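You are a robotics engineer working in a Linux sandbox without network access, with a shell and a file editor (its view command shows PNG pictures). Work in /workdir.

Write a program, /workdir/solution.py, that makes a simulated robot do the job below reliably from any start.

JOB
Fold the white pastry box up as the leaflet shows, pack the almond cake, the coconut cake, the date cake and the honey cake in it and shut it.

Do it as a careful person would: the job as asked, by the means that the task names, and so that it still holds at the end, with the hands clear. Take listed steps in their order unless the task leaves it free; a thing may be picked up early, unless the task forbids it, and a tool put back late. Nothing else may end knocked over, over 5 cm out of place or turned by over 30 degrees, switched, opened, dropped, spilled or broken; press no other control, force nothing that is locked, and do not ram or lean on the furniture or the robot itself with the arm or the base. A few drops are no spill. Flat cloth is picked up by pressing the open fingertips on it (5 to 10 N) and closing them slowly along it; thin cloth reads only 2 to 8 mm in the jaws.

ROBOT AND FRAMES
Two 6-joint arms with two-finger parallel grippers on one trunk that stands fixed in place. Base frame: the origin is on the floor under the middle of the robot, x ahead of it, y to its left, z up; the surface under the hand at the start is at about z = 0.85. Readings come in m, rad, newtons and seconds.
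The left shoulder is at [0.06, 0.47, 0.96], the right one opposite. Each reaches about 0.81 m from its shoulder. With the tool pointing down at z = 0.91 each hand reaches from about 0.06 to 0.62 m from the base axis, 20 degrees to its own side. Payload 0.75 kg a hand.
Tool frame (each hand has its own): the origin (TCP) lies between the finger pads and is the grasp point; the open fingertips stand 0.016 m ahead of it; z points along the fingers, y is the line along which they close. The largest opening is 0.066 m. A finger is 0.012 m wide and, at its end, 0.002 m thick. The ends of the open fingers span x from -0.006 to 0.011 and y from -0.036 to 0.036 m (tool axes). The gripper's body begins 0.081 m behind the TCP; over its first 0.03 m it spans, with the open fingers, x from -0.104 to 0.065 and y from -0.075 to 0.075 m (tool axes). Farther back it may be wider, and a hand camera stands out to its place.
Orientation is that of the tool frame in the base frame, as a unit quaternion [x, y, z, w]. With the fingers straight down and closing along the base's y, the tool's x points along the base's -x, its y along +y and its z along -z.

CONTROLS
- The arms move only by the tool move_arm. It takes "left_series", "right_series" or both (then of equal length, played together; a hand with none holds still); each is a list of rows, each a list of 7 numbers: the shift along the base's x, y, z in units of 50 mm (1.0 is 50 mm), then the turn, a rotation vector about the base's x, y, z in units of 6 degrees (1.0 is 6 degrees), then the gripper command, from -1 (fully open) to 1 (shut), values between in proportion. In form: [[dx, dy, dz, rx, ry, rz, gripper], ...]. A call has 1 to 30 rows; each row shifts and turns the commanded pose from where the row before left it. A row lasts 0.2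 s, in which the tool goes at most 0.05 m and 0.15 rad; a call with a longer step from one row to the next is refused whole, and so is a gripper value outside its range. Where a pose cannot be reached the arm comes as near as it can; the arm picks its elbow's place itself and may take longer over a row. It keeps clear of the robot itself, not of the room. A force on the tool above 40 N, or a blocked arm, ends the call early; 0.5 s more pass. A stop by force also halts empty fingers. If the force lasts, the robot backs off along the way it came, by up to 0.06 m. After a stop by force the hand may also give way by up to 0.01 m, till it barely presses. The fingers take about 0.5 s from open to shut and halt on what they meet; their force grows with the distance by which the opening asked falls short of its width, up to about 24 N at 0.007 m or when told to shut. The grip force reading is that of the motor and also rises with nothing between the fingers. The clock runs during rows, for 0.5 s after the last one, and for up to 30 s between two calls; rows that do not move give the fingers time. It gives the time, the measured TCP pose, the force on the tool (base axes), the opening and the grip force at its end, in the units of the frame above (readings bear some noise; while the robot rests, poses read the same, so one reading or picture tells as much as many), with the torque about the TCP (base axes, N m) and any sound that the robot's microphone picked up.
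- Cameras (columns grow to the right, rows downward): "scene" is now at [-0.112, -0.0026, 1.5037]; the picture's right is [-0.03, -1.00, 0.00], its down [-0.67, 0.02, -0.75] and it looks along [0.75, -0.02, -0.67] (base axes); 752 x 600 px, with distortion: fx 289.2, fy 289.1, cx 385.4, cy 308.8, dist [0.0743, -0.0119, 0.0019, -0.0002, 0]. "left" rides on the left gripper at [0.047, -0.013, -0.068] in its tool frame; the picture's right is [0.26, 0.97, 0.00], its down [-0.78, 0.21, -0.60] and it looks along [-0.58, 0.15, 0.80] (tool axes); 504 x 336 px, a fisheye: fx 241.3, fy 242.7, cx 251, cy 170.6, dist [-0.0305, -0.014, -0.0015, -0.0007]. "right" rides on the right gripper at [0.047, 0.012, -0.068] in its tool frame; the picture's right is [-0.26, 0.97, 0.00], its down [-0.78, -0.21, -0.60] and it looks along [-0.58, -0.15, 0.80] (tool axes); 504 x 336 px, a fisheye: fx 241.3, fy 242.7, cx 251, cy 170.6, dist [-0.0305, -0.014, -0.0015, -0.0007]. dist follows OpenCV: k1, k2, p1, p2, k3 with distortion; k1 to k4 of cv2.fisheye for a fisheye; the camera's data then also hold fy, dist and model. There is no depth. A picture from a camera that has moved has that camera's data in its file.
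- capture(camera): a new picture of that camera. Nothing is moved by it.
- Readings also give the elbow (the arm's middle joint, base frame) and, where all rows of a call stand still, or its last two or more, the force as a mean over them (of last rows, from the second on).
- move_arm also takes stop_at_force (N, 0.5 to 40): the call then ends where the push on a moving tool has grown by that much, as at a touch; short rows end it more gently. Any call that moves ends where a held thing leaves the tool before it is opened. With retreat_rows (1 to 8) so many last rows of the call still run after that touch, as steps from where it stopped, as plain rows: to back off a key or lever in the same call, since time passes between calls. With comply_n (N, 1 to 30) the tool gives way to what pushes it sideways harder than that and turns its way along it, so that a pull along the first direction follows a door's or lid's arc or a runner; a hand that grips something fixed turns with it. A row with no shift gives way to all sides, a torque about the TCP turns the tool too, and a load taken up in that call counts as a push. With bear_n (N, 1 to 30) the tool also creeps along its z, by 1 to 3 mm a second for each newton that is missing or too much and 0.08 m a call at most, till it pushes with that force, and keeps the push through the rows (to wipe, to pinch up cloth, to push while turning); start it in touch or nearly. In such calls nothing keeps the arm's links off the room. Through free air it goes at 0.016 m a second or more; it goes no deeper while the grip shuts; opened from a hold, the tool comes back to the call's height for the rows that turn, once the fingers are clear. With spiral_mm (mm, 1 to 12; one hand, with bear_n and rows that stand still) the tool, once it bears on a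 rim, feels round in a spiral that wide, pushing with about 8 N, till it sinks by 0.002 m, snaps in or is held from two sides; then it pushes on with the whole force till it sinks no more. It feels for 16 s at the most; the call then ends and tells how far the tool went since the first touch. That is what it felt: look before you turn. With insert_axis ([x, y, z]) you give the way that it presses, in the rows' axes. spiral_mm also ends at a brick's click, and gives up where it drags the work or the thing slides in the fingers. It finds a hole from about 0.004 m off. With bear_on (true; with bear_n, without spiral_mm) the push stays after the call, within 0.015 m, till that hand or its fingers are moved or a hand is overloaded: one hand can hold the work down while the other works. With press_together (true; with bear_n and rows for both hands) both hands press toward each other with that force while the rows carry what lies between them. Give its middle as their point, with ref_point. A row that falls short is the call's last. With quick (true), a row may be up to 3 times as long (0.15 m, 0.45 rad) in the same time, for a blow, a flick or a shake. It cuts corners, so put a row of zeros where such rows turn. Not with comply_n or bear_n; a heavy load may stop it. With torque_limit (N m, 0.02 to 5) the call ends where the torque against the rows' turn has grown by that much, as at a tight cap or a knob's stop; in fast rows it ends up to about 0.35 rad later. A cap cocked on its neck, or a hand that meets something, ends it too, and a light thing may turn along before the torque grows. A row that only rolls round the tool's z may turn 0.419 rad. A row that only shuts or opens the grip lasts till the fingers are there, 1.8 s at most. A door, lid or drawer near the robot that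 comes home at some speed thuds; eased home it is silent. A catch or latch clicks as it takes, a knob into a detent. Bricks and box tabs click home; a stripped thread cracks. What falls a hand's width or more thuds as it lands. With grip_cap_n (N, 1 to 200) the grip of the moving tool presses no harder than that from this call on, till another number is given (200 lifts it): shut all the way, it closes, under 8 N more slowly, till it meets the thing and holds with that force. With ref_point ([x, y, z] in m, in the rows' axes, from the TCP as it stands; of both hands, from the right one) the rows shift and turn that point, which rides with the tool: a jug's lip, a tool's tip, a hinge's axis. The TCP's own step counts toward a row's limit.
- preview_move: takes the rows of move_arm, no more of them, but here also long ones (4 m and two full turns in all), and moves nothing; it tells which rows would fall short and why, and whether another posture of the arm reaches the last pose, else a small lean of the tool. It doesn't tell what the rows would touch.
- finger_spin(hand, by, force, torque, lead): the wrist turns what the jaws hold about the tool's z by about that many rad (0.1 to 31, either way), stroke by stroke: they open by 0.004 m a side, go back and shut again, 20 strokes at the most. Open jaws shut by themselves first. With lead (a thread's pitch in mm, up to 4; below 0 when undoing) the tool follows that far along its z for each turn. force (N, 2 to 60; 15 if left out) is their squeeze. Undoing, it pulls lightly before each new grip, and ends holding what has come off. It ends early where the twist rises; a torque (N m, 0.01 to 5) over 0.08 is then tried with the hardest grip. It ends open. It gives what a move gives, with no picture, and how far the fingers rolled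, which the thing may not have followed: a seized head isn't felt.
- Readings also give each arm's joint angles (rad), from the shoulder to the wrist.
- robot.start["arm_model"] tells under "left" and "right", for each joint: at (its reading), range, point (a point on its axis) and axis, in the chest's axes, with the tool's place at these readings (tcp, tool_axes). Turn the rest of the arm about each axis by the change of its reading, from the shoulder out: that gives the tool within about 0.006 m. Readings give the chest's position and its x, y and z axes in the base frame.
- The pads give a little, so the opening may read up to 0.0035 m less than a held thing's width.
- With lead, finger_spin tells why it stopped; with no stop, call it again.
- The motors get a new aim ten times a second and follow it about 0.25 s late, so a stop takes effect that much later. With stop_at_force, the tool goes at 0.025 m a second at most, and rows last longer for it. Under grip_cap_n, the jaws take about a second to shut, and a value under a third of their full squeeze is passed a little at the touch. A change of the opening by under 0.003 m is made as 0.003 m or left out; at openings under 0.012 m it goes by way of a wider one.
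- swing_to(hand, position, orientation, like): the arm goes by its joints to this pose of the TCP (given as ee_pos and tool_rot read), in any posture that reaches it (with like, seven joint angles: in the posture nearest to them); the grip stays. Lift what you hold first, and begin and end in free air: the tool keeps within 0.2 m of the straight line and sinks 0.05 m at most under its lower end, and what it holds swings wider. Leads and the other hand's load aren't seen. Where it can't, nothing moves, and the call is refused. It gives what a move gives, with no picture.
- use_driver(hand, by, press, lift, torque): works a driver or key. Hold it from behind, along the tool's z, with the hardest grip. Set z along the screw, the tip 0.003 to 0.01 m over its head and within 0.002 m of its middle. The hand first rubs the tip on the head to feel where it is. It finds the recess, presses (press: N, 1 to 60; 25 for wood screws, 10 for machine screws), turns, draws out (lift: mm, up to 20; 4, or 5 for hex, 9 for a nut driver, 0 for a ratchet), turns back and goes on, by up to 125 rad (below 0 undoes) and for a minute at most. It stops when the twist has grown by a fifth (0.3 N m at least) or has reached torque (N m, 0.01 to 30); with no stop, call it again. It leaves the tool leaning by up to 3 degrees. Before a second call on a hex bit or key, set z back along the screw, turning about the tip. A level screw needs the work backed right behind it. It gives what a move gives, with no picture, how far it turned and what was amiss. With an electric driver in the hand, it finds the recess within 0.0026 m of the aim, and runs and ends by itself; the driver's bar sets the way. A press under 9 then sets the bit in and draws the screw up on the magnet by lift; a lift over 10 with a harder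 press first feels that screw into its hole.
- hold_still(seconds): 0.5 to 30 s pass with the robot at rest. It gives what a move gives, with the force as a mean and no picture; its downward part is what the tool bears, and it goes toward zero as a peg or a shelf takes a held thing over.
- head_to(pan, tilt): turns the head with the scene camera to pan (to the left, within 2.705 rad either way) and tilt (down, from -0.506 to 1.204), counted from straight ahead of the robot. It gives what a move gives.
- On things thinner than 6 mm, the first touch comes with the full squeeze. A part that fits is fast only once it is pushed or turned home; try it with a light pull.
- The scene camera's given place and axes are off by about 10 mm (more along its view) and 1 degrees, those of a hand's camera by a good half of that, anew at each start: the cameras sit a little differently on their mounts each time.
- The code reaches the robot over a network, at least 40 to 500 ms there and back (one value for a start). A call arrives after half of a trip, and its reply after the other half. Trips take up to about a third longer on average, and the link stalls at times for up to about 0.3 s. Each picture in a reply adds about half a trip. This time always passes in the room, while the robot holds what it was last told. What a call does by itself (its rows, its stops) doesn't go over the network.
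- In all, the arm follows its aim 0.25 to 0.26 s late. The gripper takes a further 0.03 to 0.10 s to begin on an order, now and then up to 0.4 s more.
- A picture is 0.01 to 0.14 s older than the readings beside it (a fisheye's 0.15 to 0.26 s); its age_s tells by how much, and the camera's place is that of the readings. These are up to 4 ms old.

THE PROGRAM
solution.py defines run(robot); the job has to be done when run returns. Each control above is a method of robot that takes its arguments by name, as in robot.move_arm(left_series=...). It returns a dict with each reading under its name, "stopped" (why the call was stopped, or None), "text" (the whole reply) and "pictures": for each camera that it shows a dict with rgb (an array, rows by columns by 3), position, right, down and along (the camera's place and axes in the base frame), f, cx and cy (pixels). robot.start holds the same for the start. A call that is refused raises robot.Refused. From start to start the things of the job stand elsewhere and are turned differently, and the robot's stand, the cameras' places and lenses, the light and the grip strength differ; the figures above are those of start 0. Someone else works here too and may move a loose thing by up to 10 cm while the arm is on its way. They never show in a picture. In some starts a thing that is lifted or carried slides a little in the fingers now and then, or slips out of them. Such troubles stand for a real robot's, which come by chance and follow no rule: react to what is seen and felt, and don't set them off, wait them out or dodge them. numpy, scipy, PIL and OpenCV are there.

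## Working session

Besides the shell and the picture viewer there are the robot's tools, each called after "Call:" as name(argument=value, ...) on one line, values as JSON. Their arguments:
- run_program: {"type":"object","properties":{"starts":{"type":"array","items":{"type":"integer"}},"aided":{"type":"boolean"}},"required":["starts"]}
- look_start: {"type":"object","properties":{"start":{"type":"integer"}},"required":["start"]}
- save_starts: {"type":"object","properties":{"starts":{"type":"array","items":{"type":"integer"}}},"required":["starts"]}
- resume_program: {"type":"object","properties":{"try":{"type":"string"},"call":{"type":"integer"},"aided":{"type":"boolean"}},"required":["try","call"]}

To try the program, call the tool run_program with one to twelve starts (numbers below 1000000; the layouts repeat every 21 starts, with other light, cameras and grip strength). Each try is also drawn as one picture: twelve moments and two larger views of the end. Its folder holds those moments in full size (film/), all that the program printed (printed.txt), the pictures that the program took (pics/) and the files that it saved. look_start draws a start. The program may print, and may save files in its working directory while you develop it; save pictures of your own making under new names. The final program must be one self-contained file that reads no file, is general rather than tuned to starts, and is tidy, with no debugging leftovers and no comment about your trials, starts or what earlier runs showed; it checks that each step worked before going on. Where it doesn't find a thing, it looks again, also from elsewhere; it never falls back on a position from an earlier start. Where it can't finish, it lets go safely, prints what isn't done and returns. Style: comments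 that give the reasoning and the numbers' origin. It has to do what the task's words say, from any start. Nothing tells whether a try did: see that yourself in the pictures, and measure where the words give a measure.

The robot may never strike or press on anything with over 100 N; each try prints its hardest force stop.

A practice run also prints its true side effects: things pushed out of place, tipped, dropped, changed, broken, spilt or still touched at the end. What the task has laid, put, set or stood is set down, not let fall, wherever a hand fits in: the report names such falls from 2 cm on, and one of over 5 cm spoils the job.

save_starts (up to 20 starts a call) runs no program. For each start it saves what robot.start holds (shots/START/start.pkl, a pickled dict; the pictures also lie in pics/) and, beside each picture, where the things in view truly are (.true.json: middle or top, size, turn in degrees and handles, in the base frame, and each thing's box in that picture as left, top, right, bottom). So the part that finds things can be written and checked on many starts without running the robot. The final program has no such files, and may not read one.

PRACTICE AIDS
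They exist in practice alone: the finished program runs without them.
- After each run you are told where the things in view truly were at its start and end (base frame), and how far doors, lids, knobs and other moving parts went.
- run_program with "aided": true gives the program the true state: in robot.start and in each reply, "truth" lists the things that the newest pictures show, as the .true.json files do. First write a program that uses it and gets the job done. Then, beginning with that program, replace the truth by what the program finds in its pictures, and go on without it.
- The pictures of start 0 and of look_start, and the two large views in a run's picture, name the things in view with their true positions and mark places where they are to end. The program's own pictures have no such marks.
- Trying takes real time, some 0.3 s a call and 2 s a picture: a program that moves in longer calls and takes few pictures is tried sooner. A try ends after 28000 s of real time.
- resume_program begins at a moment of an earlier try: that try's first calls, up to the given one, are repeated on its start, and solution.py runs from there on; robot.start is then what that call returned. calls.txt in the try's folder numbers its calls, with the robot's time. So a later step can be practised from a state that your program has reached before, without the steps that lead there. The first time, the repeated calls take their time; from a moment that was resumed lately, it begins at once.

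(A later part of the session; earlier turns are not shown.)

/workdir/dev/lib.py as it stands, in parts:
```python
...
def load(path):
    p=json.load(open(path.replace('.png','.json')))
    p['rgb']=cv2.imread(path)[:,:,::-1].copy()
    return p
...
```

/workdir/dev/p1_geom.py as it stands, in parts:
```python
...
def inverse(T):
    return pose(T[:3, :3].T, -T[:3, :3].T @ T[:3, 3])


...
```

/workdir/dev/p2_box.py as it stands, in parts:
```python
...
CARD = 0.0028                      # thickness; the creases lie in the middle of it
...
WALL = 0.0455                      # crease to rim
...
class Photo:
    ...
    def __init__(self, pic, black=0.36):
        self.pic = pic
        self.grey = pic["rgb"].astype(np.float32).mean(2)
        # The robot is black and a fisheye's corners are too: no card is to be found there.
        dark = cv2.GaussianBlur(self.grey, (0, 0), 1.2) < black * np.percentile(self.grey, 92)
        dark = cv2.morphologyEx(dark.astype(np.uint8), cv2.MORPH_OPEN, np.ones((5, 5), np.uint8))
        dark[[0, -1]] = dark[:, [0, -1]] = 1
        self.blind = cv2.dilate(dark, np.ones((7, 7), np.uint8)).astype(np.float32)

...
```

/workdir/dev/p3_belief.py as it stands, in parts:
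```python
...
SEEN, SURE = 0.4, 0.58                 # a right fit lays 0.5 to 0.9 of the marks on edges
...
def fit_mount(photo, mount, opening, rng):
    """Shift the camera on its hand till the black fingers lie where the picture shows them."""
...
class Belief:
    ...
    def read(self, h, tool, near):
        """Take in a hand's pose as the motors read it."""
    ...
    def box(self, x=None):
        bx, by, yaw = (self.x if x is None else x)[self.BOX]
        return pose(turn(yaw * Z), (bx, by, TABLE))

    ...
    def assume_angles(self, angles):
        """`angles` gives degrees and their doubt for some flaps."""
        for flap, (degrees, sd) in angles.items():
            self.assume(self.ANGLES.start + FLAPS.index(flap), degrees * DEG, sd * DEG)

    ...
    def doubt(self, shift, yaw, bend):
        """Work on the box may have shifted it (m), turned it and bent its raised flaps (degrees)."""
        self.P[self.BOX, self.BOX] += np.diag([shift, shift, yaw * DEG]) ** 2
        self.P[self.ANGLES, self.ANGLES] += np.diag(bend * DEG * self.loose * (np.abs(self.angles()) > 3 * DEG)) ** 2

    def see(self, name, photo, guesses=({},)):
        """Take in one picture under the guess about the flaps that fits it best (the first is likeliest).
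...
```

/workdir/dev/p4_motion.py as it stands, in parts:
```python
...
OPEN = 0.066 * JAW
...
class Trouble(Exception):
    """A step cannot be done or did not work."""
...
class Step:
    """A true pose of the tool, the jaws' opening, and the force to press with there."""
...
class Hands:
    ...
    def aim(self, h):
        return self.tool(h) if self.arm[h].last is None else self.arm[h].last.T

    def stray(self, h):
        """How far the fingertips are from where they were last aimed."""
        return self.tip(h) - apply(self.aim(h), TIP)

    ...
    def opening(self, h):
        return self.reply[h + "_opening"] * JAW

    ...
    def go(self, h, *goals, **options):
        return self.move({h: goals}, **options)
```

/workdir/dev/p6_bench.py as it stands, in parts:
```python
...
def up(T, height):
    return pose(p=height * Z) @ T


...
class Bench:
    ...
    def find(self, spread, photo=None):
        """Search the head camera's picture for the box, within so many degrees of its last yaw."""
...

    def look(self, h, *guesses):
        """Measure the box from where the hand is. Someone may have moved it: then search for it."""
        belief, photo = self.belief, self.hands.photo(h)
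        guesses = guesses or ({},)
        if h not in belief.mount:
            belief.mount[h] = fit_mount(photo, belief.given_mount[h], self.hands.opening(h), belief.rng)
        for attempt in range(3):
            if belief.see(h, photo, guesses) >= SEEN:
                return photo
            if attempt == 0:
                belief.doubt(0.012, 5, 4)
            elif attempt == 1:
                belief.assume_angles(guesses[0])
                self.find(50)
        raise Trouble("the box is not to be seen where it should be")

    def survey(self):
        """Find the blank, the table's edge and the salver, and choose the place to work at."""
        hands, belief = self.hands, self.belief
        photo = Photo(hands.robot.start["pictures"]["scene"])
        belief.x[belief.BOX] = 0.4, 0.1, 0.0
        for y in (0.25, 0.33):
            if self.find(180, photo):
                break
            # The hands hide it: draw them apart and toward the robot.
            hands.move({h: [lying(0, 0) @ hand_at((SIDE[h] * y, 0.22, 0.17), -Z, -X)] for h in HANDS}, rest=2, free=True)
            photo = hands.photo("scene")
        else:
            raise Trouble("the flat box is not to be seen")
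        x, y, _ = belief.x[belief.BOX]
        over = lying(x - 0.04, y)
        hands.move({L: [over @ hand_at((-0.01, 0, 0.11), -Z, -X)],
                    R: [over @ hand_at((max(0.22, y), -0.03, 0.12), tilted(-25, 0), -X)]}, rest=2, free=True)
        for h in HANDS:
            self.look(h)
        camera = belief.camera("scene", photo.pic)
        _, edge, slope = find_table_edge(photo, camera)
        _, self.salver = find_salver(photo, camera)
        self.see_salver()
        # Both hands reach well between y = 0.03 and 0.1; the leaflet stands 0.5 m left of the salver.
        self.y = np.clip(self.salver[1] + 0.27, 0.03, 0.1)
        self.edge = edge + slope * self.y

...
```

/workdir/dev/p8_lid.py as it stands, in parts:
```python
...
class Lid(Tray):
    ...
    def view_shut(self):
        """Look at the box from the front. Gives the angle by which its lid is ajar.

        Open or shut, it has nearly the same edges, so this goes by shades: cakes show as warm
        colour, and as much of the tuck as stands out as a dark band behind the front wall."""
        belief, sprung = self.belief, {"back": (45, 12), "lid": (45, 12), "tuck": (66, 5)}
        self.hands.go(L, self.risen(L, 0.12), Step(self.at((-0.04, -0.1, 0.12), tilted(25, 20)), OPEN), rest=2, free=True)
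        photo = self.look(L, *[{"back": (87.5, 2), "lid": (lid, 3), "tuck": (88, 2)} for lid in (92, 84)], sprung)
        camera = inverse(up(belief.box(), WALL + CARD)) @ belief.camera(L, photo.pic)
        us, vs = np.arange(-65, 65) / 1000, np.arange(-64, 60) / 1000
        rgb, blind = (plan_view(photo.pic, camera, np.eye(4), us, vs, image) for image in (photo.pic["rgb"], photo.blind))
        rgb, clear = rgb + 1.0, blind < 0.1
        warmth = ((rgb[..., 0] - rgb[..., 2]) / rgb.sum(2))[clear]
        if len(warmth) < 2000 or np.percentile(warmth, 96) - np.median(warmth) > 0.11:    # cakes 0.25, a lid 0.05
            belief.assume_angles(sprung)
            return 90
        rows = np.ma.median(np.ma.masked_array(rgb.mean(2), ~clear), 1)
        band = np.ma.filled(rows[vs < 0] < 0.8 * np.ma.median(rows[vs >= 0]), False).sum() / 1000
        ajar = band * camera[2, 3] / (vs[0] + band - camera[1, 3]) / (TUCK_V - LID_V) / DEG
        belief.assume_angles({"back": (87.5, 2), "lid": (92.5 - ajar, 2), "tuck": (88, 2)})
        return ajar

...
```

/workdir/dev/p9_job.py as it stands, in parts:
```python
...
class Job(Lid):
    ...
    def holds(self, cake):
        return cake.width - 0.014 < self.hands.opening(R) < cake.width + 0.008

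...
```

View /workdir/v/a.png

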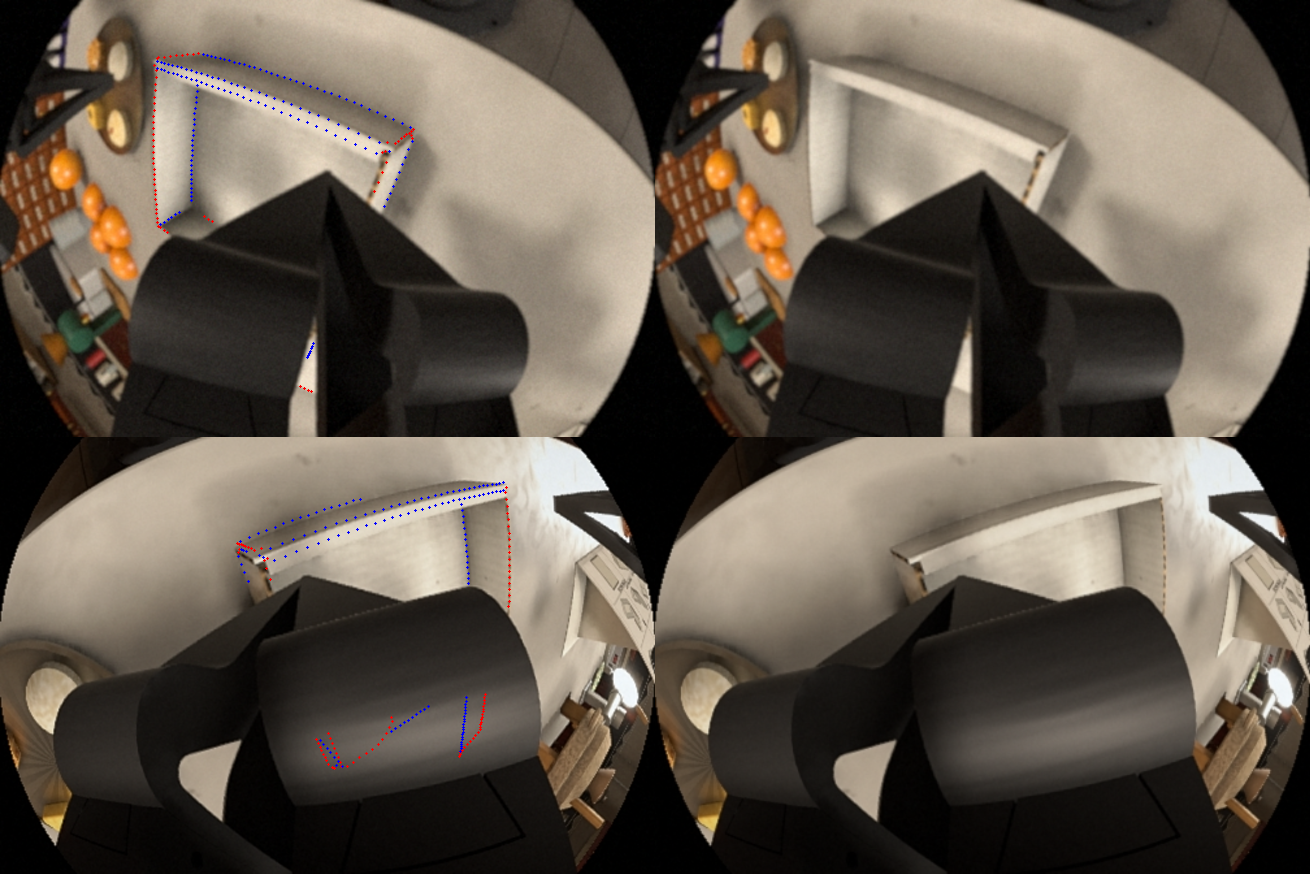

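```bash
cd /workdir && sed -n '1,/def crease_front/p' dev/p7_tray.py; cat dev/p9_job.py; cat dev/w2.py
```

```text
# ---------------------------------------------------------------- the leaflet's steps 2 to 6
# A crease springs back by 13 degrees and about 0.4 of the rest, so each fold is overbent:
# to stand at 90 degrees, a wall has to be laid nearly flat on the floor for some seconds.

FRONT_REACH = 0.0955    # from the front crease to the flat inner wall's edge
FLICKS = ((19, 8), (21, 12), (21, 4), (23, 14), (23, 8), (25, 10), (25, 5), (25, 16))    # N and degrees


class Tray(Bench):
    """Folds the lower part of the box."""

    def view_side(self, h, *guesses):
        s = SIDE[h]
        self.hands.go(h, self.risen(h, 0.07), Step(self.at((s * 0.125, -0.1, 0.075), tilted(-s * 12, 0)), 0.04),
                      rest=2, free=True)
        self.look(h, *guesses)

    def hold_floor(self, h, v, force, brace=(0, 0, 0)):
        """Hold the floor a little on this hand's side of the middle, leaning clear of the wall."""
        if h not in self.hands.holding:
            self.hands.go(h, self.risen(h, 0.066))
            self.hold(h, (SIDE[h] * 0.023, v, 0.0035), tilted(26, 0) if h == L else tilted(-28, 12),
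                      force, brace=brace)

    def flick(self, h, pad, force, tilt, angles):
        """Lift a flat side: no finger gets under card that lies on the table, but a pad pressed
        against its cut edge takes it up by friction."""
        hands, outward = self.hands, self.along(SIDE[h] * X)
        hands.go(h, pad(WALL + 0.008, 0, tilt, lift=0.03), pad(WALL + 0.008, 0, tilt, lift=0.006),
                 pad(WALL + 0.007, 0, tilt, down=6), pad(WALL + 0.007, 0, tilt, down=9),
                 pad(WALL + 0.002, 0, tilt, out=-4, down=8), pad(WALL, 0, tilt, out=-0.8 * force, down=6), rest=1)
        # Far out, the arm is so stiff that 3 mm cost half of the force: go by where the edge is felt.
        self.belief.x[self.belief.BOX] += np.clip(hands.stray(h) @ outward, -0.006, 0.003) * outward
        hands.go(h, pad(WALL, 0, tilt, out=-force, down=5), pad(WALL, 0, tilt, out=-force),
                 *[pad(WALL - ramp(a, (15, 70), (0, 0.012)), a, ramp(a, (0, 30, 100), (tilt, 14, 35)),
                       out=-ramp(a, (30, 70), (force, 0)), over=ramp(a, (0, 14), (0, 0.25 * force))) for a in angles],
                 stride=0.05, swing=0.15)

    def raise_side(self, h):
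        hands, s, side = self.hands, SIDE[h], h + " side"
        pad = self.pad((s * HALF_U, 0), s * X, -s)

        def state(wall, ears):
            return {side: wall, h + " front ear": ears, h + " back ear": ears}

        self.view_side(h)
        for force, tilt in FLICKS:
            self.hold_floor(OTHER[h], 0.0, 25, brace=5 * s * X)
            angle = self.degrees(side)
            if angle < 25:
                if angle < 6:    # a first lift leaves the rim in the air, so that the second cannot slip
                    self.flick(h, pad, force, tilt, (7, 18, 32))
                    hands.go(h, pad(WALL + 0.012, 27, 12))
                self.flick(h, pad, force, 10, (7, 18, 30, 40, 50, 60, 70))
            else:
                hands.go(h, pad(0.075, 45, 30), pad(0.07, angle - 22, 30), pad(0.034, angle - 22, 30),
                         *[pad(0.034, a, 30, over=4) for a in np.arange(angle, 75, 12)])
            # The creases give way slowly at the last, so the force comes on by degrees.
            hands.go(h, *[pad(0.0335, a, ramp(a, (70, 100), (25, 35)), 0.028, over=4.5) for a in (84, 100, 116, 132)],
                     *[pad(0.035, a, 35, 0.028, over=ramp(a, (143, 165, 173), (7, 13, 20)))
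                       for a in (143, 150, 155, 159, 162, 165, 167, 169, 171, 173)], rest=11, stride=0.05, swing=0.15)
            hands.go(h, pad(0.035, 150, 35), pad(0.035, 125, 35), pad(0.04, 100, 35), pad(0.07, 80, 35))
            self.belief.doubt(0.003, 1.5, 1)
            # The ears lag behind as the wall goes down, and stay bent outward.
            self.view_side(h, state((88, 5), (-38, 10)), state((4, 5), (0, 3)), state((68, 10), (-12, 15)),
                           state((30, 14), (0, 6)))
            if self.degrees(side) > 82:
                return
        raise Trouble(f"the {side} does not stand")

    def fold_ear(self, h, end):
        """One finger sweeps the ear round the wall's end; then the jaws press it flat on the wall."""
        hands, s, e, ear = self.hands, SIDE[h], 1 if end == "back" else -1, f"{h} {end} ear"
        lean, last_tilt = {L: (0, 12), R: (20, 15) if end == "back" else (8, 12)}[h]
        radius = 0.039 if end == "back" else 0.043    # the ears are 52 and 59 mm long

        def finger(point, gap, tilt, wall=None):
            ct, st = cos_sin(tilt)
            inward, z = -s * X * ct + Z * st, -s * X * st - Z * ct + np.tan(lean * DEG) * Y
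            side = self.panels(**{h + " side": wall} if wall else {})[h + " side"]
            return Step(self.at(apply(side, point) - inward * gap / 2, z, s * inward), gap)

        def sweep(a, lift=0.0):
            (ca, sa), r = cos_sin(a), radius - ramp(a, (30, 90), (0, 0.003))
            point = s * (HALF_U + ramp(a, (30, 110), (0.018, 0.024)) + lift), e * (EAR_V + r * ca), r * sa
            return finger(point, ramp(a, (10, 65), (0, 0.055)), ramp(a, (30, 100), (30, last_tilt)))

        for _ in range(3):
            first = min(-25, self.degrees(ear) - 24)
            shut = finger((s * (HALF_U + 0.024), e * (EAR_V - 0.03), 0.003), 0, last_tilt, 94)
            hands.go(h, sweep(first, 0.055), sweep(first), *map(sweep, np.arange(first + 20, 0, 20)),
                     *map(sweep, (12, 30, 48, 66, 84, 105, 130)), Step(blend(sweep(130).T, shut.T, 0.5), 0.03), shut, rest=2)
            both = hands.opening(h) > 0.004    # the wall alone reads 2 mm, with the ear 6 or more
            hands.go(h, Step(shut.T, 0.04), sweep(130), sweep(100, 0.01), sweep(80, 0.055))
            self.belief.doubt(0.002, 1, 3)
            if both:
                self.belief.assume_angles({ear: (90, 5)})
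                return
            self.view_side(h, {ear: (10, 15)}, {ear: (-30, 12)}, {ear: (55, 15)}, {ear: (90, 6)})
        raise Trouble(f"the {ear} does not fold")

    def fold_ears(self, h):
        hands, s = self.hands, SIDE[h]
        self.hold_floor(OTHER[h], 0.035, 20)
        for end in ("front", "back")[::s]:
            self.fold_ear(h, end)
        # The pinch has bent the wall outward a little, and the front wall needs it upright.
        pad = self.pad((s * HALF_U, 0), s * X, -s)
        self.view_side(h, {h + " side": (85, 5)})
        for angle in (92, 99, 106):
            if self.degrees(h + " side") > 86.5:
                return
            hands.go(h, pad(0.075, 62, 25, 0.0), pad(0.036, 55, 25, 0.0), pad(0.035, 80, 25, 0.0),
                     pad(0.035, angle, 25, 0.0, over=5), rest=2)
            hands.go(h, pad(0.036, 65, 25, 0.0), pad(0.075, 70, 25, 0.0))
            self.belief.doubt(0.002, 1, 1)
            self.view_side(h, {h + " side": (88, 4)})

    def crease_front(self):


# ---------------------------------------------------------------- the cakes, and the whole job

# A zigzag leaves room for the fingers before and behind each cake, and for the wings and the tuck.
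SLOTS = np.array([(-0.043, -0.019), (-0.017, 0.03), (0.017, -0.019), (0.043, 0.03)])
CAKE_SEEN = 0.42    # a cake scores 0.45 to 0.9, the salver's glare and engraving under 0.35
GRIP_HEIGHT = 0.008    # the fingertips above a cake's foot, which clears the salver's rim


def clearance(box, start, end):
    """The gap between the shut box, standing square at `box`, and the salver on a straight way."""
    way = np.linspace(start, end, 20)
    return np.linalg.norm(np.maximum(np.abs(way - box) - (HALF_V, HALF_U) - CARD, 0), axis=1).min() - SALVER_R


class Job(Lid):
    """Packs the cakes and tidies up."""

    def __init__(self, robot):
        super().__init__(robot)
        self.wanted = ["round"] * 3 + ["date"]    # almond, coconut and honey cake are round
        self.packed = np.zeros((0, 2))            # the cakes' places, in box axes

    def in_box_axes(self, places):
        B = self.belief.box()
        return (places - B[:2, 3]) @ B[:2, :2]

    def outside(self, places):
        return (np.abs(self.in_box_axes(places)) > (HALF_U, HALF_V)).any(-1)

    def distance_to_packed(self, spots):
        return np.linalg.norm(spots[..., None, :] - self.packed, axis=-1).min(-1, initial=1.0)

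    def free_slot(self):
        """The next slot; if a fallen cake is in the way of all, the roomiest place."""
        free = SLOTS[self.distance_to_packed(SLOTS) > 0.048]
        spots = np.mgrid[-0.046:0.047:0.004, -0.022:0.027:0.004].reshape(2, -1).T
        return free[0] if len(free) else spots[self.distance_to_packed(spots).argmax()]

    def loose_cake(self):
        """A cake that is still to be packed, looked for on the salver and then all round it."""
        for shift, radius in (((0, 0), 0.1), ((0, 0), 0.19), ((0, 0.1), 0.15), ((0.08, -0.04), 0.15), ((-0.08, -0.04), 0.15)):
            place = self.salver + shift
            cake = find_cake(*self.view_table(place, 0.04 + radius), place, radius, self.wanted, self.outside)
            if cake.score > CAKE_SEEN:
                return cake
        raise Trouble("a cake is not to be seen")

    def take_cake(self, cake, put):
        """Grip a cake so that it will stand level when the hand is turned as in `put`."""
        hands = self.hands
        spin = 0 if cake.yaw is None else wrap(2 * (cake.yaw - np.arctan2(put[1, 1], put[0, 1])) + np.pi) / 2

        def grip(place, spin):
            turned = turn(spin * Z) @ put[:3, :3]
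            return pose(turned, np.r_[place, TABLE + 0.004 + GRIP_HEIGHT] - turned @ TIP)

        # A last look from the posture of the grip takes out the arm's errors, and shows if it was moved.
        above = up(grip(cake.place, 0), 0.09)
        hands.go(R, Step(above, OPEN), up(grip(cake.place, spin) @ pose(p=-0.05 * Z), 0.015), rest=2, free=True)
        photo = hands.photo(R)
        seen = find_cake(photo, self.belief.camera(R, photo.pic), cake.place, 0.018, [cake.kind])
        if seen.score > 0.75 * CAKE_SEEN:
            T = grip(seen.place, spin)
            hands.go(R, Step(up(T, 0.03), cake.width + 0.018), up(T, 0.012), T, rest=1)
            hands.go(R, Step(T, 0.0), rest=5, grip_cap_n=3.5)    # cake keeps a dent from 7 N on
            if self.holds(cake):
                return True
            hands.go(R, Step(T, OPEN), T, up(T, 0.06))
        hands.go(R, above)
        return False

    def holds(self, cake):
        return cake.width - 0.014 < self.hands.opening(R) < cake.width + 0.008

    def put_cake(self, cake, put):
        """Carry the cake over the wall and stand it on the floor. Tells whether it stayed in the hand."""
        hands, T = self.hands, self.hands.aim(R)
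        put = up(put, hands.stray(R)[2])
        for way in ([up(T, 0.02), up(T, 0.066), up(put, 0.068), up(put, 0.025)], [up(put, 0.008), put]):
            stopped = hands.go(R, *way, rest=1, carrying=True)
            if stopped:    # give the slow jaws time to show whether it is gone
                hands.go(R, hands.tool(R), rest=6)
            if not self.holds(cake):
                break
            if stopped:
                hands.go(R, way[-1], rest=1)
            hands.trim(R)
        held = self.holds(cake)
        hands.go(R, Step(hands.aim(R), max(hands.opening(R) + 0.011, cake.width + 0.005)), rest=1)
        hands.go(R, up(hands.aim(R), 0.02), self.risen(R, 0.085), up(put, 0.08))
        hands.untrim(R)
        return held

    def fell_in(self, cake):
        """Where in the box a cake that slipped has come to lie, or None."""
        def allowed(places):
            return ~self.outside(places) & (self.distance_to_packed(self.in_box_axes(places)) > 0.025)

        middle = self.belief.box()[:2, 3]
        found = find_cake(*self.view_table(middle, 0.15), middle, 0.1, [cake.kind], allowed)
        return self.in_box_axes(found.place) if found.score > CAKE_SEEN else None

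    def pack(self):
        hands = self.hands
        box = np.array([self.edge + 0.11, self.y])
        while box[1] < 0.13 and clearance(box, self.salver, self.salver - self.slid) < 0:
            box[1] += 0.005    # leave room for the salver to go back
        self.place(*box)
        hands.go(L, self.risen(L, 0.1), Step(self.at((-0.19, -0.06, 0.12), tilted(20, 5)), OPEN), rest=2, free=True)
        self.see_salver()
        for _ in range(10):
            cake = self.loose_cake()
            self.belief.doubt(0.002, 1, 1)
            self.look(L)
            slot = self.free_slot()
            put = hands.arm[R].leaned(self.at((*slot, CARD + GRIP_HEIGHT), tilted(-27, 0), -Y))
            if not self.take_cake(cake, put):
                continue
            place = slot if self.put_cake(cake, put) else self.fell_in(cake)
            if place is not None:
                self.packed = np.vstack([self.packed, place])
                self.wanted.remove(cake.kind)
            if not self.wanted:
                hands.go(R, Step(self.at((0.1, -0.05, 0.11), tilted(-25, 10)), 0.0), grip_cap_n=200)
                return
        raise Trouble("a cake does not stay in the fingers")

    def return_salver(self):
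        """Undo the slide that made room, as far as the box allows."""
        if np.linalg.norm(self.slid) > 0.02:
            goal = self.see_salver() - self.slid
            while clearance(self.belief.box()[:2, 3], self.salver, goal) < 0.004 and goal[1] > self.salver[1]:
                goal[1] -= 0.003
            self.slide_salver(goal)

    def let_go(self):
        """Ease off, open the jaws and take both hands up and away."""
        hands = self.hands
        hands.move({h: [Step(hands.tool(h), min(OPEN, hands.opening(h) + 0.012)), hands.tool(h), up(hands.tool(h), 0.05),
                        self.risen(h, 0.2)] for h in HANDS}, grip_cap_n=200)


def run(robot):
    job = Job(robot)
    steps = [("find the box and the salver", job.survey), ("make room on the table", job.make_room),
             ("fold the tray", job.fold_tray), ("fold the lid", job.fold_lid), ("pack the cakes", job.pack),
             ("shut the box", job.shut), ("slide the salver back", job.return_salver), ("take the hands away", job.let_go)]
    for k, (_, step) in enumerate(steps):
        try:
            step()
        except (Trouble, robot.Refused) as reason:
            print(f"Stopped: {reason}. Not done: {'; '.join(name for name, _ in steps[k:])}.")
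            with contextlib.suppress(Trouble, robot.Refused):
                job.let_go()
            return
    print("The box is folded, packed and shut.")

stage(Job, "raise_side", "fold_ears", "crease_front", "roll_front", "fold_lid", "fold_wing", "raise_lid", "bend_tuck", "pack", "shut", "return_salver")
def work(robot):
    job = Job(robot)
    try:
        job.survey(); note("salver", vec(job.salver * 1000), "edge", round(job.edge * 1000), "y", round(job.y * 1000))
        job.make_room(); job.fold_tray(); job.fold_lid(); job.pack(); job.shut(); job.return_salver(); note("DONE"); print("DONE")
    finally:
        job.let_go(); job.hands.photo("scene")
```

```bash
cd /workdir && cat > dev/t_m.py <<'EOF'
import pickle,glob,sys,re,numpy as np
for d in sorted(glob.glob('runs/0[34]*')):
    try: L=pickle.load(open(d+'/log.pkl','rb')); txt=open(d+'/out.txt').read()
    except Exception: continue
    who={int(m[1]):m[2] for m in re.finditer(r'\[(\d+) \d+s\] (\w+):',txt)}
    last={}; out=[]
    for n,name,k,r in L:
        for t in r.get('truth',[]):
            nm=t['name']
            if 'centre' not in t or nm.startswith('white pastry box '): continue
            c=np.array(t['centre'][:2])
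            if nm in last and np.linalg.norm(c-last[nm][1])>0.014 and n-last[nm][0]<=400:
                ws={who.get(i,'') for i in range(last[nm][0]+1,n+1)}
                if not ws&{'drag_blank','carry_wall','slide_salver','put_cake','prop_lid','lower_lid','drag','take_cake'}:
                    out.append(f"{nm[:9]}@{last[nm][0]}-{n}:{who.get(n,name)} {np.round((c-last[nm][1])*1000)}")
            last[nm]=(n,c)
    if out: print(d[5:],out[:6])
EOF
python3 dev/t_m.py | cut -c1-330; grep -l -i "someone\|disturb" runs/*/printed.txt runs/*/calls.txt 2>/dev/null | head
```

```text
039_start63 ['white pas@91-92:move_arm [-151.   -6.]']
040_start63 ['white pas@91-92:move_arm [-142.   -6.]', 'white pas@94-95:move_arm [24.  0.]', 'white pas@95-96:move_arm [-20.   0.]']
041_start63 ['white pas@91-92:move_arm [-142.   -5.]', 'white pas@94-95:move_arm [52.  1.]', 'white pas@95-96:move_arm [-44.   0.]']
042_start63 ['white pas@91-92:move_arm [-142.   -4.]', 'white pas@94-95:move_arm [52.  1.]', 'white pas@95-96:move_arm [-43.   0.]']
043_start63 ['white pas@140-141:move_arm [54. -6.]', 'date cake@146-147:move_arm [-24. 294.]', 'honey cak@151-152:move_arm [-55. 219.]', 'coconut c@156-157:move_arm [-145.  263.]', 'almond ca@161-162:move_arm [-25. 274.]', 'white pas@178-179:move_arm [-27.   0.]']
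044_start25 ['orange ha@7-7:slide_salver [-40. -62.]', 'orange ha@8-8:slide_salver [-40. -62.]', 'orange ha@8-9:see_salver [40. 62.]', 'orange ha@9-9:see_salver [-40. -62.]', 'orange ha@9-10:capture [40. 62.]', 'orange ha@10-10:capture [-40. -62.]']
045_start22 ['orange ha@176-176:take_cake [ -2. -84.]', 'orange ha@177-177:take_cake [ -2. -84.]', 'orange ha@185-185:take_cake [ -2. -84.]', 'orange ha@185-186:capture [ 2. 84.]', 'orange ha@186-186:capture [ -2. -84.]']
045_start25 ['orange ha@210-210:take_cake [ -2. -84.]', 'orange ha@210-211:capture [ 2. 84.]', 'orange ha@211-211:capture [ -2. -84.]', 'orange ha@212-212:take_cake [ -2. -84.]', 'orange ha@213-213:take_cake [ -2. -84.]', 'white pas@264-265:view_shut [-11.  10.]']
045_start26 ['orange ha@200-200:take_cake [ -2. -84.]', 'orange ha@200-201:capture [ 2. 84.]', 'orange ha@201-201:capture [ -2. -84.]', 'orange ha@202-202:take_cake [ -2. -84.]', 'orange ha@203-203:take_cake [ -2. -84.]']
045_start27 ['orange ha@212-212:take_cake [ -2. -84.]', 'orange ha@212-213:capture [ 2. 84.]', 'orange ha@213-213:capture [ -2. -84.]', 'orange ha@271-271:capture [ -2. -84.]', 'orange ha@272-272:slide_salver [ -2. -84.]', 'orange ha@272-272:slide_salver [87. 84.]']
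045_start30 ['orange ha@253-253:take_cake [ -2. -84.]', 'orange ha@253-254:capture [ 2. 84.]', 'orange ha@254-254:capture [ -2. -84.]']
045_start32 ['orange ha@225-225:take_cake [ -2. -84.]', 'orange ha@225-226:capture [ 2. 84.]', 'orange ha@226-226:capture [ -2. -84.]', 'orange ha@227-227:take_cake [ -2. -84.]', 'orange ha@228-228:take_cake [ -2. -84.]']
045_start34 ['orange ha@190-190:take_cake [ -2. -84.]', 'orange ha@190-191:capture [ 2. 84.]', 'orange ha@191-191:capture [ -2. -84.]', 'orange ha@192-192:take_cake [ -2. -84.]', 'orange ha@193-193:take_cake [ -2. -84.]']
045_start40 ['orange ha@263-263:take_cake [ -2. -84.]', 'orange ha@263-264:capture [ 2. 84.]', 'orange ha@264-264:capture [ -2. -84.]', 'orange ha@265-265:take_cake [ -2. -84.]', 'orange ha@266-266:take_cake [ -2. -84.]', 'orange ha@267-267:put_cake [ -2. -84.]']
048_start39 ['orange ha@262-262:capture [ -2. -84.]', 'orange ha@262-262:capture [87. 84.]']
048_start41 ['orange ha@233-233:take_cake [ -2. -84.]', 'orange ha@233-234:capture [ 2. 84.]', 'orange ha@234-234:capture [ -2. -84.]', 'orange ha@235-235:take_cake [ -2. -84.]', 'orange ha@236-236:take_cake [ -2. -84.]', 'orange ha@268-268:capture [85.  1.]']
049_start44 ['orange ha@223-223:take_cake [ -2. -84.]', 'orange ha@223-224:capture [ 2. 84.]', 'orange ha@224-224:capture [ -2. -84.]', 'orange ha@225-225:take_cake [ -2. -84.]', 'orange ha@226-226:take_cake [ -2. -84.]', 'orange ha@254-254:capture [ -2. -84.]']
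049_start49 ['orange ha@179-179:take_cake [ -2. -84.]', 'orange ha@179-180:capture [ 2. 84.]', 'orange ha@180-180:capture [ -2. -84.]', 'orange ha@181-181:take_cake [ -2. -84.]', 'orange ha@182-182:take_cake [ -2. -84.]', 'orange ha@212-212:take_cake [ -2. -84.]']
049_start58 ['orange ha@210-210:take_cake [ -2. -84.]', 'orange ha@210-211:capture [ 2. 84.]', 'orange ha@211-211:capture [ -2. -84.]', 'orange ha@212-212:take_cake [ -2. -84.]', 'orange ha@213-213:take_cake [ -2. -84.]', 'orange ha@257-257:capture [ -2. -84.]']
049_start61 ['orange ha@251-251:take_cake [ -2. -84.]', 'orange ha@251-252:capture [ 2. 84.]', 'orange ha@252-252:capture [ -2. -84.]', 'orange ha@253-253:take_cake [ -2. -84.]', 'orange ha@254-254:take_cake [ -2. -84.]', 'orange ha@295-295:capture [ -2. -84.]']
```

```bash
cd /workdir && sed -i "s/nm.startswith('white pastry box '): continue/nm.startswith('white pastry box ') or 'orange' in nm: continue/; s/runs\/0\[34\]\*/runs\/04[4-9]*/" dev/t_m.py && python3 dev/t_m.py | cut -c1-250; python3 - <<'EOF'
import pickle,glob,numpy as np
# first and last truth of the box before the first touch, and of each cake before its first grip
for d in sorted(glob.glob('/workdir/runs/04[5-9]_*')):
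    try: L=pickle.load(open(d+'/log.pkl','rb'))
    except Exception: continue
    for n,name,k,r in L:
        t=r.get('text','')
        if any(w in t.lower() for w in('someone','moved by','slid','slip')): print(d[-12:],n,t[-200:].replace('\n',' ')); break
EOF
```

```text
045_start25 ['white pas@264-265:view_shut [-11.  10.]', 'date cake@264-265:view_shut [-11.  11.]', 'honey cak@264-265:view_shut [-12.  10.]']
```

```bash
cd /workdir && cat > dev/t_m2.py <<'EOF'
import pickle,glob,sys,re,numpy as np
N=0
for d in sorted(glob.glob('runs/04[4-9]*')):
    try: L=pickle.load(open(d+'/log.pkl','rb')); txt=open(d+'/out.txt').read()
    except Exception: continue
    who={int(m[1]):(m[2],int(m[3])) for m in re.finditer(r'\[(\d+) \d+s\] (\w+):(\d+)',txt)}
    first={}
    for n,(w,l) in who.items(): first.setdefault(w,l)
    last={}; out=[]; N+=1
    for n,name,k,r in L:
        for t in r.get('truth',[]):
            nm=t['name']
            if 'centre' not in t or nm.startswith('white pastry box ') or 'orange' in nm: continue
            c=np.array(t['centre'][:2]); w=who.get(n,('',0))
            if nm in last and np.linalg.norm(c-last[nm][1])>0.012 and last[nm][0]>=n-1:
                if (w[0] in('drag_blank','take_cake','slide_salver') and w[1]==first[w[0]]) or w[0]=='take_cake': out.append(f"{nm[:9]}@{n}:{w[0]} {np.round((c-last[nm][1])*1000)}")
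            last[nm]=(n,c)
    if out: print(d[5:],out[:5])
print(N)
EOF
python3 dev/t_m2.py | cut -c1-250
```

```text
045_start40 ['almond ca@235:take_cake [-3. 17.]']
048_start39 ['honey cak@214:take_cake [  1. -12.]']
049_start168 ['date cake@183:take_cake [33.  3.]', 'date cake@184:take_cake [-16.   5.]', 'date cake@185:take_cake [25. -5.]']
34
```

```bash
cd /workdir && grep -B8 -A14 "^\[183 " runs/049_start168/out.txt | cut -c1-210; echo; grep -B4 -A4 "^\[214 " runs/048_start39/out.txt | cut -c1-200;  echo; grep -B4 -A4 "^\[235 " runs/045_start40/out.txt | cut -c1-200
```

```text
[175 377s] pack:1868 L -190,-62,121 off 0,-2,1 F 2,3,1 op 68.1 |   
[176 379s] view_table:1071 R 294,7,150 off 0,3,0 F -1,0,-3 op 68.2 |   
  salver 0.69 cake err -3,-1
[178 381s] view_table:1071 R 290,5,139 off 0,2,-1 F 0,1,2 op 68.2 |   
  (179) cake 0.86 75 date err 3,2 yaw -104.0
  (180) see left 0.64 0.1s err 3,0,0 lw 94/90
[181 388s] take_cake:1818 R 268,-6,72 off 0,1,1 F -3,5,-1 op 68.2 |   
  (182) cake 0.84 75 date err 4,3 yaw -104.0
[183 391s] take_cake:1823 R 243,4,20 off -2,3,8 F 1,0,10 op 53.6 | dat=360,-142,861  
[184 396s] take_cake:1824 R 243,5,19 off -2,4,7 F 1,1,8 op 0.0 | dat=344,-137,862/t7  
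[185 398s] take_cake:1827 R 242,-1,71 off -3,-2,-1 F -1,1,-3 op 68.2 | dat=369,-142,862  
[186 399s] take_cake:1828 R 244,0,103 off -1,1,1 F 4,-4,0 op 68.2 |   
[187 404s] view_table:1071 R 291,3,142 off 0,0,2 F 3,-4,-2 op 68.2 |   
  (188) cake 0.70  almo err 5,0
  (189) see left 0.61 0.1s err 3,0,0 lw 93/90
[190 410s] take_cake:1818 R 343,46,69 off 0,-1,-1 F 0,0,2 op 68.2 |   
  (191) cake 0.64  almo err 4,0
[192 412s] take_cake:1823 R 318,44,13 off -1,-1,1 F 0,0,2 op 64.2 |   
[193 415s] take_cake:1824 R 317,44,11 off -2,-1,-1 F 0,1,2 op 40.7 | alm=369,-216,864  
[194 419s] put_cake:1839 R -43,-19,42 off -1,0,6 F 10,-5,-0 op 40.7 | alm=309,145,896  
[195 421s] put_cake:1839 R -43,-19,16 off 0,0,5 F 10,-5,-1 op 40.7 | alm=310,145,869  
[196 422s] put_cake:1848 R -43,-19,16 off 0,0,6 F 10,-3,0 op 52.2 | alm=310,145,863  
[197 424s] put_cake:1849 R -42,-18,86 off 1,1,-5 F -13,6,0 op 52.2 |   

  (210) see left 0.70 0.1s err 0,-4,-1
[211 418s] take_cake:1813 R 281,-3,73 off 0,1,2 F -1,0,2 op 68.1 |   
  (212) cake 0.47  hone err 3,13
[213 420s] take_cake:1818 R 240,1,12 off -1,-1,0 F -1,1,2 op 64.0 |   
[214 424s] take_cake:1819 R 240,-1,10 off -1,-2,-2 F 0,1,2 op 18.6 | hon=317,-162,863  
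[215 426s] take_cake:1822 R 239,1,71 off -2,-1,-1 F 0,0,-4 op 68.3 | hon=318,-162,863  
[216 427s] take_cake:1823 R 257,-4,100 off 0,1,-2 F -5,3,-1 op 68.3 |   
[217 431s] view_table:1071 R 301,-1,140 off 0,0,0 F 3,-3,-2 op 68.3 |   
  (218) cake 0.69  hone err -4,-2

  (231) see left 0.79 0.1s err -4,3,1 to 77/86 lfe 85/90 lw 94/90 rs 94/90
[232 432s] take_cake:1771 R 340,3,68 off 0,0,1 F 0,1,2 op 68.3 |   
  (233) cake 0.63  almo err -1,-9
[234 434s] take_cake:1776 R 321,2,12 off -1,-1,0 F -1,2,3 op 64.1 |   
[235 440s] take_cake:1777 R 322,0,10 off 0,-3,-2 F 0,0,1 op 0.0 | alm=373,-194,864  
[236 441s] take_cake:1780 R 321,2,71 off -1,-1,-1 F 0,0,-3 op 67.9 |   
[237 442s] take_cake:1781 R 309,2,100 off -1,-1,-2 F 0,0,-3 op 67.9 |   
[238 446s] view_table:1050 R 298,-22,141 off 0,0,1 F 4,-4,-2 op 67.9 |   
  (239) cake 0.72  hone err -7,2
```

```bash
cd /workdir && python3 - <<'EOF'
p='dev/p2_box.py'; s=open(p).read()
s=s.replace('''        dark = cv2.GaussianBlur(self.grey, (0, 0), 1.2) < black * np.percentile(self.grey, 92)
        dark = cv2.morphologyEx(dark.astype(np.uint8), cv2.MORPH_OPEN, np.ones((5, 5), np.uint8))
''','''        shade = cv2.GaussianBlur(self.grey, (0, 0), 1.2) / np.percentile(self.grey, 92)
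        dark = cv2.morphologyEx((shade < black).astype(np.uint8), cv2.MORPH_OPEN, np.ones((5, 5), np.uint8))
        # The sheen on a finger is a dim patch with black round it.
        dark |= cv2.morphologyEx(dark, cv2.MORPH_CLOSE, np.ones((51, 51), np.uint8)) & (shade < 1.5 * black)
''')
open(p,'w').write(s)
p='dev/p6_bench.py'; s=open(p).read()
a=s.index('    def look(self, h, *guesses):'); b=s.index('    def survey(self):')
s=s[:a]+'''    def look(self, h, *guesses):
        """Measure the box from where the hand is. Gives the picture and its camera."""
        hands, belief, guesses = self.hands, self.belief, guesses or ({},)
        photo = hands.photo(h)
        if h not in belief.mount:
            belief.mount[h] = fit_mount(photo, belief.given_mount[h], hands.opening(h), belief.rng)
        relative, gap = inverse(belief.box()) @ hands.aim(h), hands.arm[h].gap
        for _ in range(2):
            if belief.see(h, photo, guesses) >= SEEN:
                return photo, belief.camera(h, photo.pic)
            belief.doubt(0.012, 5, 4)
        # Someone may have moved it: search with the head's camera, and look again from higher up.
        belief.assume_angles(guesses[0])
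        found = self.find(50)
        hands.go(h, up(hands.aim(h), 0.04), Step(up(hands.aim(h), 0.05), OPEN), rest=2, free=True)
        photo = hands.photo(h)
        if belief.see(h, photo, guesses) < SEEN and not found:
            raise Trouble("the box is not to be seen where it should be")
        camera, T = belief.camera(h, photo.pic), belief.box() @ relative
        hands.go(h, Step(up(T, 0.05), gap), T, rest=2, free=True)
        return photo, camera

'''+s[b:]
open(p,'w').write(s)
p='dev/p8_lid.py'; s=open(p).read()
s=s.replace('''        photo = self.look(L, *[{"back": (87.5, 2), "lid": (lid, 3), "tuck": (88, 2)} for lid in (92, 84)], sprung)
        camera = inverse(up(belief.box(), WALL + CARD)) @ belief.camera(L, photo.pic)
''','''        shut = [{"back": (87.5, 2), "lid": (lid, 3), "tuck": (88, 2)} for lid in (92, 84)]
        photo, camera = self.look(L, *shut, sprung)
        camera = inverse(up(belief.box(), WALL + CARD)) @ camera
''')
open(p,'w').write(s)
p='dev/p9_job.py'; s=open(p).read()
s=s.replace('''            hands.go(R, Step(T, 0.0), rest=5, grip_cap_n=3.5)    # cake keeps a dent from 7 N on
            if self.holds(cake):
                return True
            hands.go(R, Step(T, OPEN), T, up(T, 0.06))
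''','''            if hands.stray(R)[2] < 0.006:    # else a finger stands on the cake
                hands.go(R, Step(T, 0.0), rest=5, grip_cap_n=3.5)    # cake keeps a dent from 7 N on
                if self.holds(cake):
                    return True
                hands.go(R, Step(T, OPEN), T)
            hands.go(R, up(T, 0.06))
''')
open(p,'w').write(s)
EOF
grep -h "take_cake" runs/04[5-9]*/out.txt | grep -E "op (6[34]|5[0-9])\." | grep -oE "R [-0-9]+,[-0-9]+,[0-9]+ off [-0-9,]+" | awk '{split($2,p,","); split($4,a,","); if (p[3]<30) print a[3]}' | sort -n | uniq -c | tr '\n' ';'; grep -n "Photo(" dev/p[0-9]*.py; cat dev/lib.py | head -5; cat dev/mk.sh; cat dev/p5_find.py
```

```text
      1 -3;      2 -2;     13 -1;     15 0;     13 1;      5 2;      1 8;dev/p4_motion.py:160:        return Photo(pic)
dev/p5_find.py:69:    plan = Plan(Photo(photo.pic, 0.25), camera, TABLE + SALVER_H, near, half, 0.003)
dev/p5_find.py:101:    plan = Plan(Photo(photo.pic, 0.2), camera, TABLE + CAKE_TOP, near, (radius + 0.04,) * 2, 0.002)
dev/p6_bench.py:106:        photo = Photo(hands.robot.start["pictures"]["scene"])
import glob,json,pickle
for f in sorted(glob.glob('/workdir/dev/p[0-9]*_*.py')):
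    exec(compile(open(f).read(),f,'exec'))
np.set_printoptions(precision=2,suppress=True,linewidth=200)
def load(path):
#!/bin/bash
cd /workdir; cat dev/p[0-9]_*.py dev/dbg.py "$@" > solution.py; python3 -m py_compile solution.py; date


# ---------------------------------------------------------------- finding things anywhere on the table

SALVER_R, SALVER_H = 0.093, 0.006
CAKE_TOP, CAKE_FOOT = 0.02, 0.008    # the cakes' shoulders and lower edges, above the table


def on_plane(eye, points, height):
    """Where the rays from the eye through the points meet a level plane."""
    return (eye + (points - eye) * ((height - eye[2]) / (points[:, 2] - eye[2]))[:, None])[:, :2]


def circle(radius, n):
    around = np.linspace(0, 2 * np.pi, n, endpoint=False)
    outward = np.c_[np.cos(around), np.sin(around)]
    return radius * outward, outward


class Plan:
    """The edges in a picture, laid onto a level plane, so that outlines can be slid over them.

    An edge's direction is kept as a doubled angle: the salver shines, so it and the white
    things may be lighter or darker than what lies next to them."""

    def __init__(self, photo, camera, height, middle=(0.45, 0.03), half=(0.42, 0.62), cell=0.004):
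        self.cell = cell
        self.xs, self.ys = (np.arange(m - h, m + h, cell) for m, h in zip(middle, half))
        self.rgb, clear = (plan_view(photo.pic, camera, pose(p=height * Z), self.xs, self.ys, image)
                           for image in (cv2.GaussianBlur(photo.pic["rgb"], (0, 0), 0.7), 1 - photo.blind))
        self.light = cv2.GaussianBlur(np.log(self.rgb.astype(np.float32) + 20), (0, 0), 0.8)
        dy, dx = np.gradient(self.light, axis=(0, 1))
        doubled = np.dstack([(dx * dx - dy * dy).mean(2), 2 * (dx * dy).mean(2)])
        # Faint edges count nearly as much as strong ones: white card lies on a pale table.
        self.clear = clear > 0.9
        self.edges = doubled / (np.linalg.norm(doubled, axis=2, keepdims=True) + 0.025**2) * self.clear[..., None]

    def slide(self, points, normals):
        """For each place, how well an outline around it lies on edges (1 at best)."""
        cells = np.rint(points / self.cell).astype(int)
        low, high = np.minimum(cells.min(0), 0), np.maximum(cells.max(0), 0)
        shape = np.zeros((*(high - low + 1)[::-1], 2), np.float32)
        nx, ny = normals.T
        np.add.at(shape, tuple((cells - low).T[::-1]), np.c_[nx * nx - ny * ny, 2 * nx * ny] / len(points))
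        padded = np.pad(self.edges, ((-low[1], high[1]), (-low[0], high[0]), (0, 0)))
        return cv2.GaussianBlur(cv2.matchTemplate(padded, shape, cv2.TM_CCORR), (0, 0), 0.7)

    def best(self, score):
        j, i = np.unravel_index(score.argmax(), score.shape)
        return score[j, i], self.xs[i], self.ys[j]


def find_box(photo, camera, angles, near, yaws):
    """Score, x, y and yaw of the box with these flap angles. `near` only sets the perspective."""
    plan, eye, found = Plan(photo, camera, TABLE + CARD), camera[:3, 3], []
    poses, cut = panel_poses(angles), MARK_KIND == CUT
    T = np.array([poses[name] for name in NAMES])[MARK_PANEL[cut]]
    points = np.einsum("nij,nj->ni", T[:, :3, :3], MARK_PLACE[cut]) + T[:, :3, 3]
    further = points + 0.002 * np.einsum("nij,nj->ni", T[:, :3, :3], np.cross(Z, MARK_OUT[cut]))
    for yaw in yaws:
        B = pose(turn(yaw * Z), (*near, TABLE))
        seen = ~hidden(poses, apply(inverse(B), eye), points, MARK_PANEL[cut])
        a, b = (on_plane(eye, apply(B, p[seen]), TABLE + CARD) for p in (points, further))
        found.append((*plan.best(plan.slide(a - near, unit(b - a)[:, ::-1] * (1, -1))), yaw))
    return max(found)


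def find_salver(photo, camera, near=(0.45, 0.03), half=(0.42, 0.62)):
    plan = Plan(Photo(photo.pic, 0.25), camera, TABLE + SALVER_H, near, half, 0.003)
    score, x, y = plan.best(plan.slide(*circle(SALVER_R, 150)))
    return score, np.array([x, y])


class Cake:
    """A cake as one picture shows it. `yaw` is that of the date cake's long axis, else None."""

    def __init__(self, score, place, yaw):
        self.score, self.place, self.yaw = score, place, yaw
        self.kind, self.width = ("round", 0.046) if yaw is None else ("date", 0.036)

    def outline(self):
        if self.yaw is None:
            return circle(0.022, 48)
        corners = np.array([(0.027, 0), (0, 0.018), (-0.027, 0), (0, -0.018)]) @ turn(self.yaw * Z)[:2, :2].T
        sides = np.roll(corners, -1, 0) - corners
        return (np.vstack([corners + t * sides for t in np.linspace(0.1, 0.9, 12)]),
                np.tile(unit(sides)[:, ::-1] * (1, -1), (12, 1)))

    def best(self, plan, eye, allowed, low):
        """The cake of this shape that fits best, with its outline at height `low` toward the eye."""
        points, normals = self.outline()
        height = np.where(normals @ (self.place - eye[:2]) < 0, low, CAKE_TOP)
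        seen = on_plane(eye, np.c_[self.place + points, TABLE + height], TABLE + CAKE_TOP)
        score, *place = plan.best(plan.slide(seen - self.place, normals) * allowed)
        return Cake(score, np.array(place), self.yaw)


def find_cake(photo, camera, near, radius, kinds, allowed=None):
    """The likeliest cake of these kinds ("round", "date") within `radius` of a place.
    `allowed` tells for an array of places where it may be."""
    plan = Plan(Photo(photo.pic, 0.2), camera, TABLE + CAKE_TOP, near, (radius + 0.04,) * 2, 0.002)
    eye, places = camera[:3, 3], np.dstack(np.meshgrid(plan.xs, plan.ys))
    free = (np.linalg.norm(places - near, axis=2) < radius) & (allowed(places) if allowed else True)
    # By the light, the date cake's flat top stands out or its whole body.
    shapes = [(None, CAKE_FOOT)] * ("round" in kinds)
    shapes += [(yaw * DEG, low) for yaw in range(0, 180, 5) for low in (CAKE_FOOT, CAKE_TOP)] * ("date" in kinds)
    for _ in range(2):    # the second time in the perspective of the cake's own place
        # Of so many rhombs one always fits a little, so they are given a handicap.
        cake = max((Cake(0, near, yaw).best(plan, eye, free, low) for yaw, low in shapes),
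                   key=lambda c: c.score - 0.07 * (c.kind == "date"))
        near, free = cake.place, free & (np.linalg.norm(places - cake.place, axis=2) < 0.012)
    # The domed cakes are widest 14 mm above the table; the date cake's top is at 22 mm.
    place, height = (cake.place, 0.014) if cake.kind == "round" else (cake.best(plan, eye, free, CAKE_TOP).place, 0.022)
    return Cake(cake.score, on_plane(eye, np.r_[place, TABLE + CAKE_TOP][None], TABLE + height)[0], cake.yaw)


def find_table_edge(photo, camera):
    """Score, x at y = 0 and slope of the table's near edge, where its top turns to its darker face."""
    plan = Plan(photo, camera, TABLE, (0.25, 0.1), (0.12, 0.35), 0.002)
    rise = np.clip(10 * np.gradient(plan.light.mean(2), axis=1), 0, 1)
    rows, found = np.arange(len(plan.ys))[:, None], []
    for slope in np.arange(-0.14, 0.14, 0.005):
        columns = np.arange(len(plan.xs)) + (slope * plan.ys / plan.cell)[:, None]
        score = map_coordinates(rise, np.broadcast_arrays(rows, columns), order=1).mean(0)
        found.append((score.max(), slope, score))
    most, slope, score = max(found, key=lambda f: f[0])
    top = np.flatnonzero((score > 0.6 * most) & (score >= np.roll(score, 1)) & (score >= np.roll(score, -1)))[-1]
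    return score[top], plan.xs[top], slope
```

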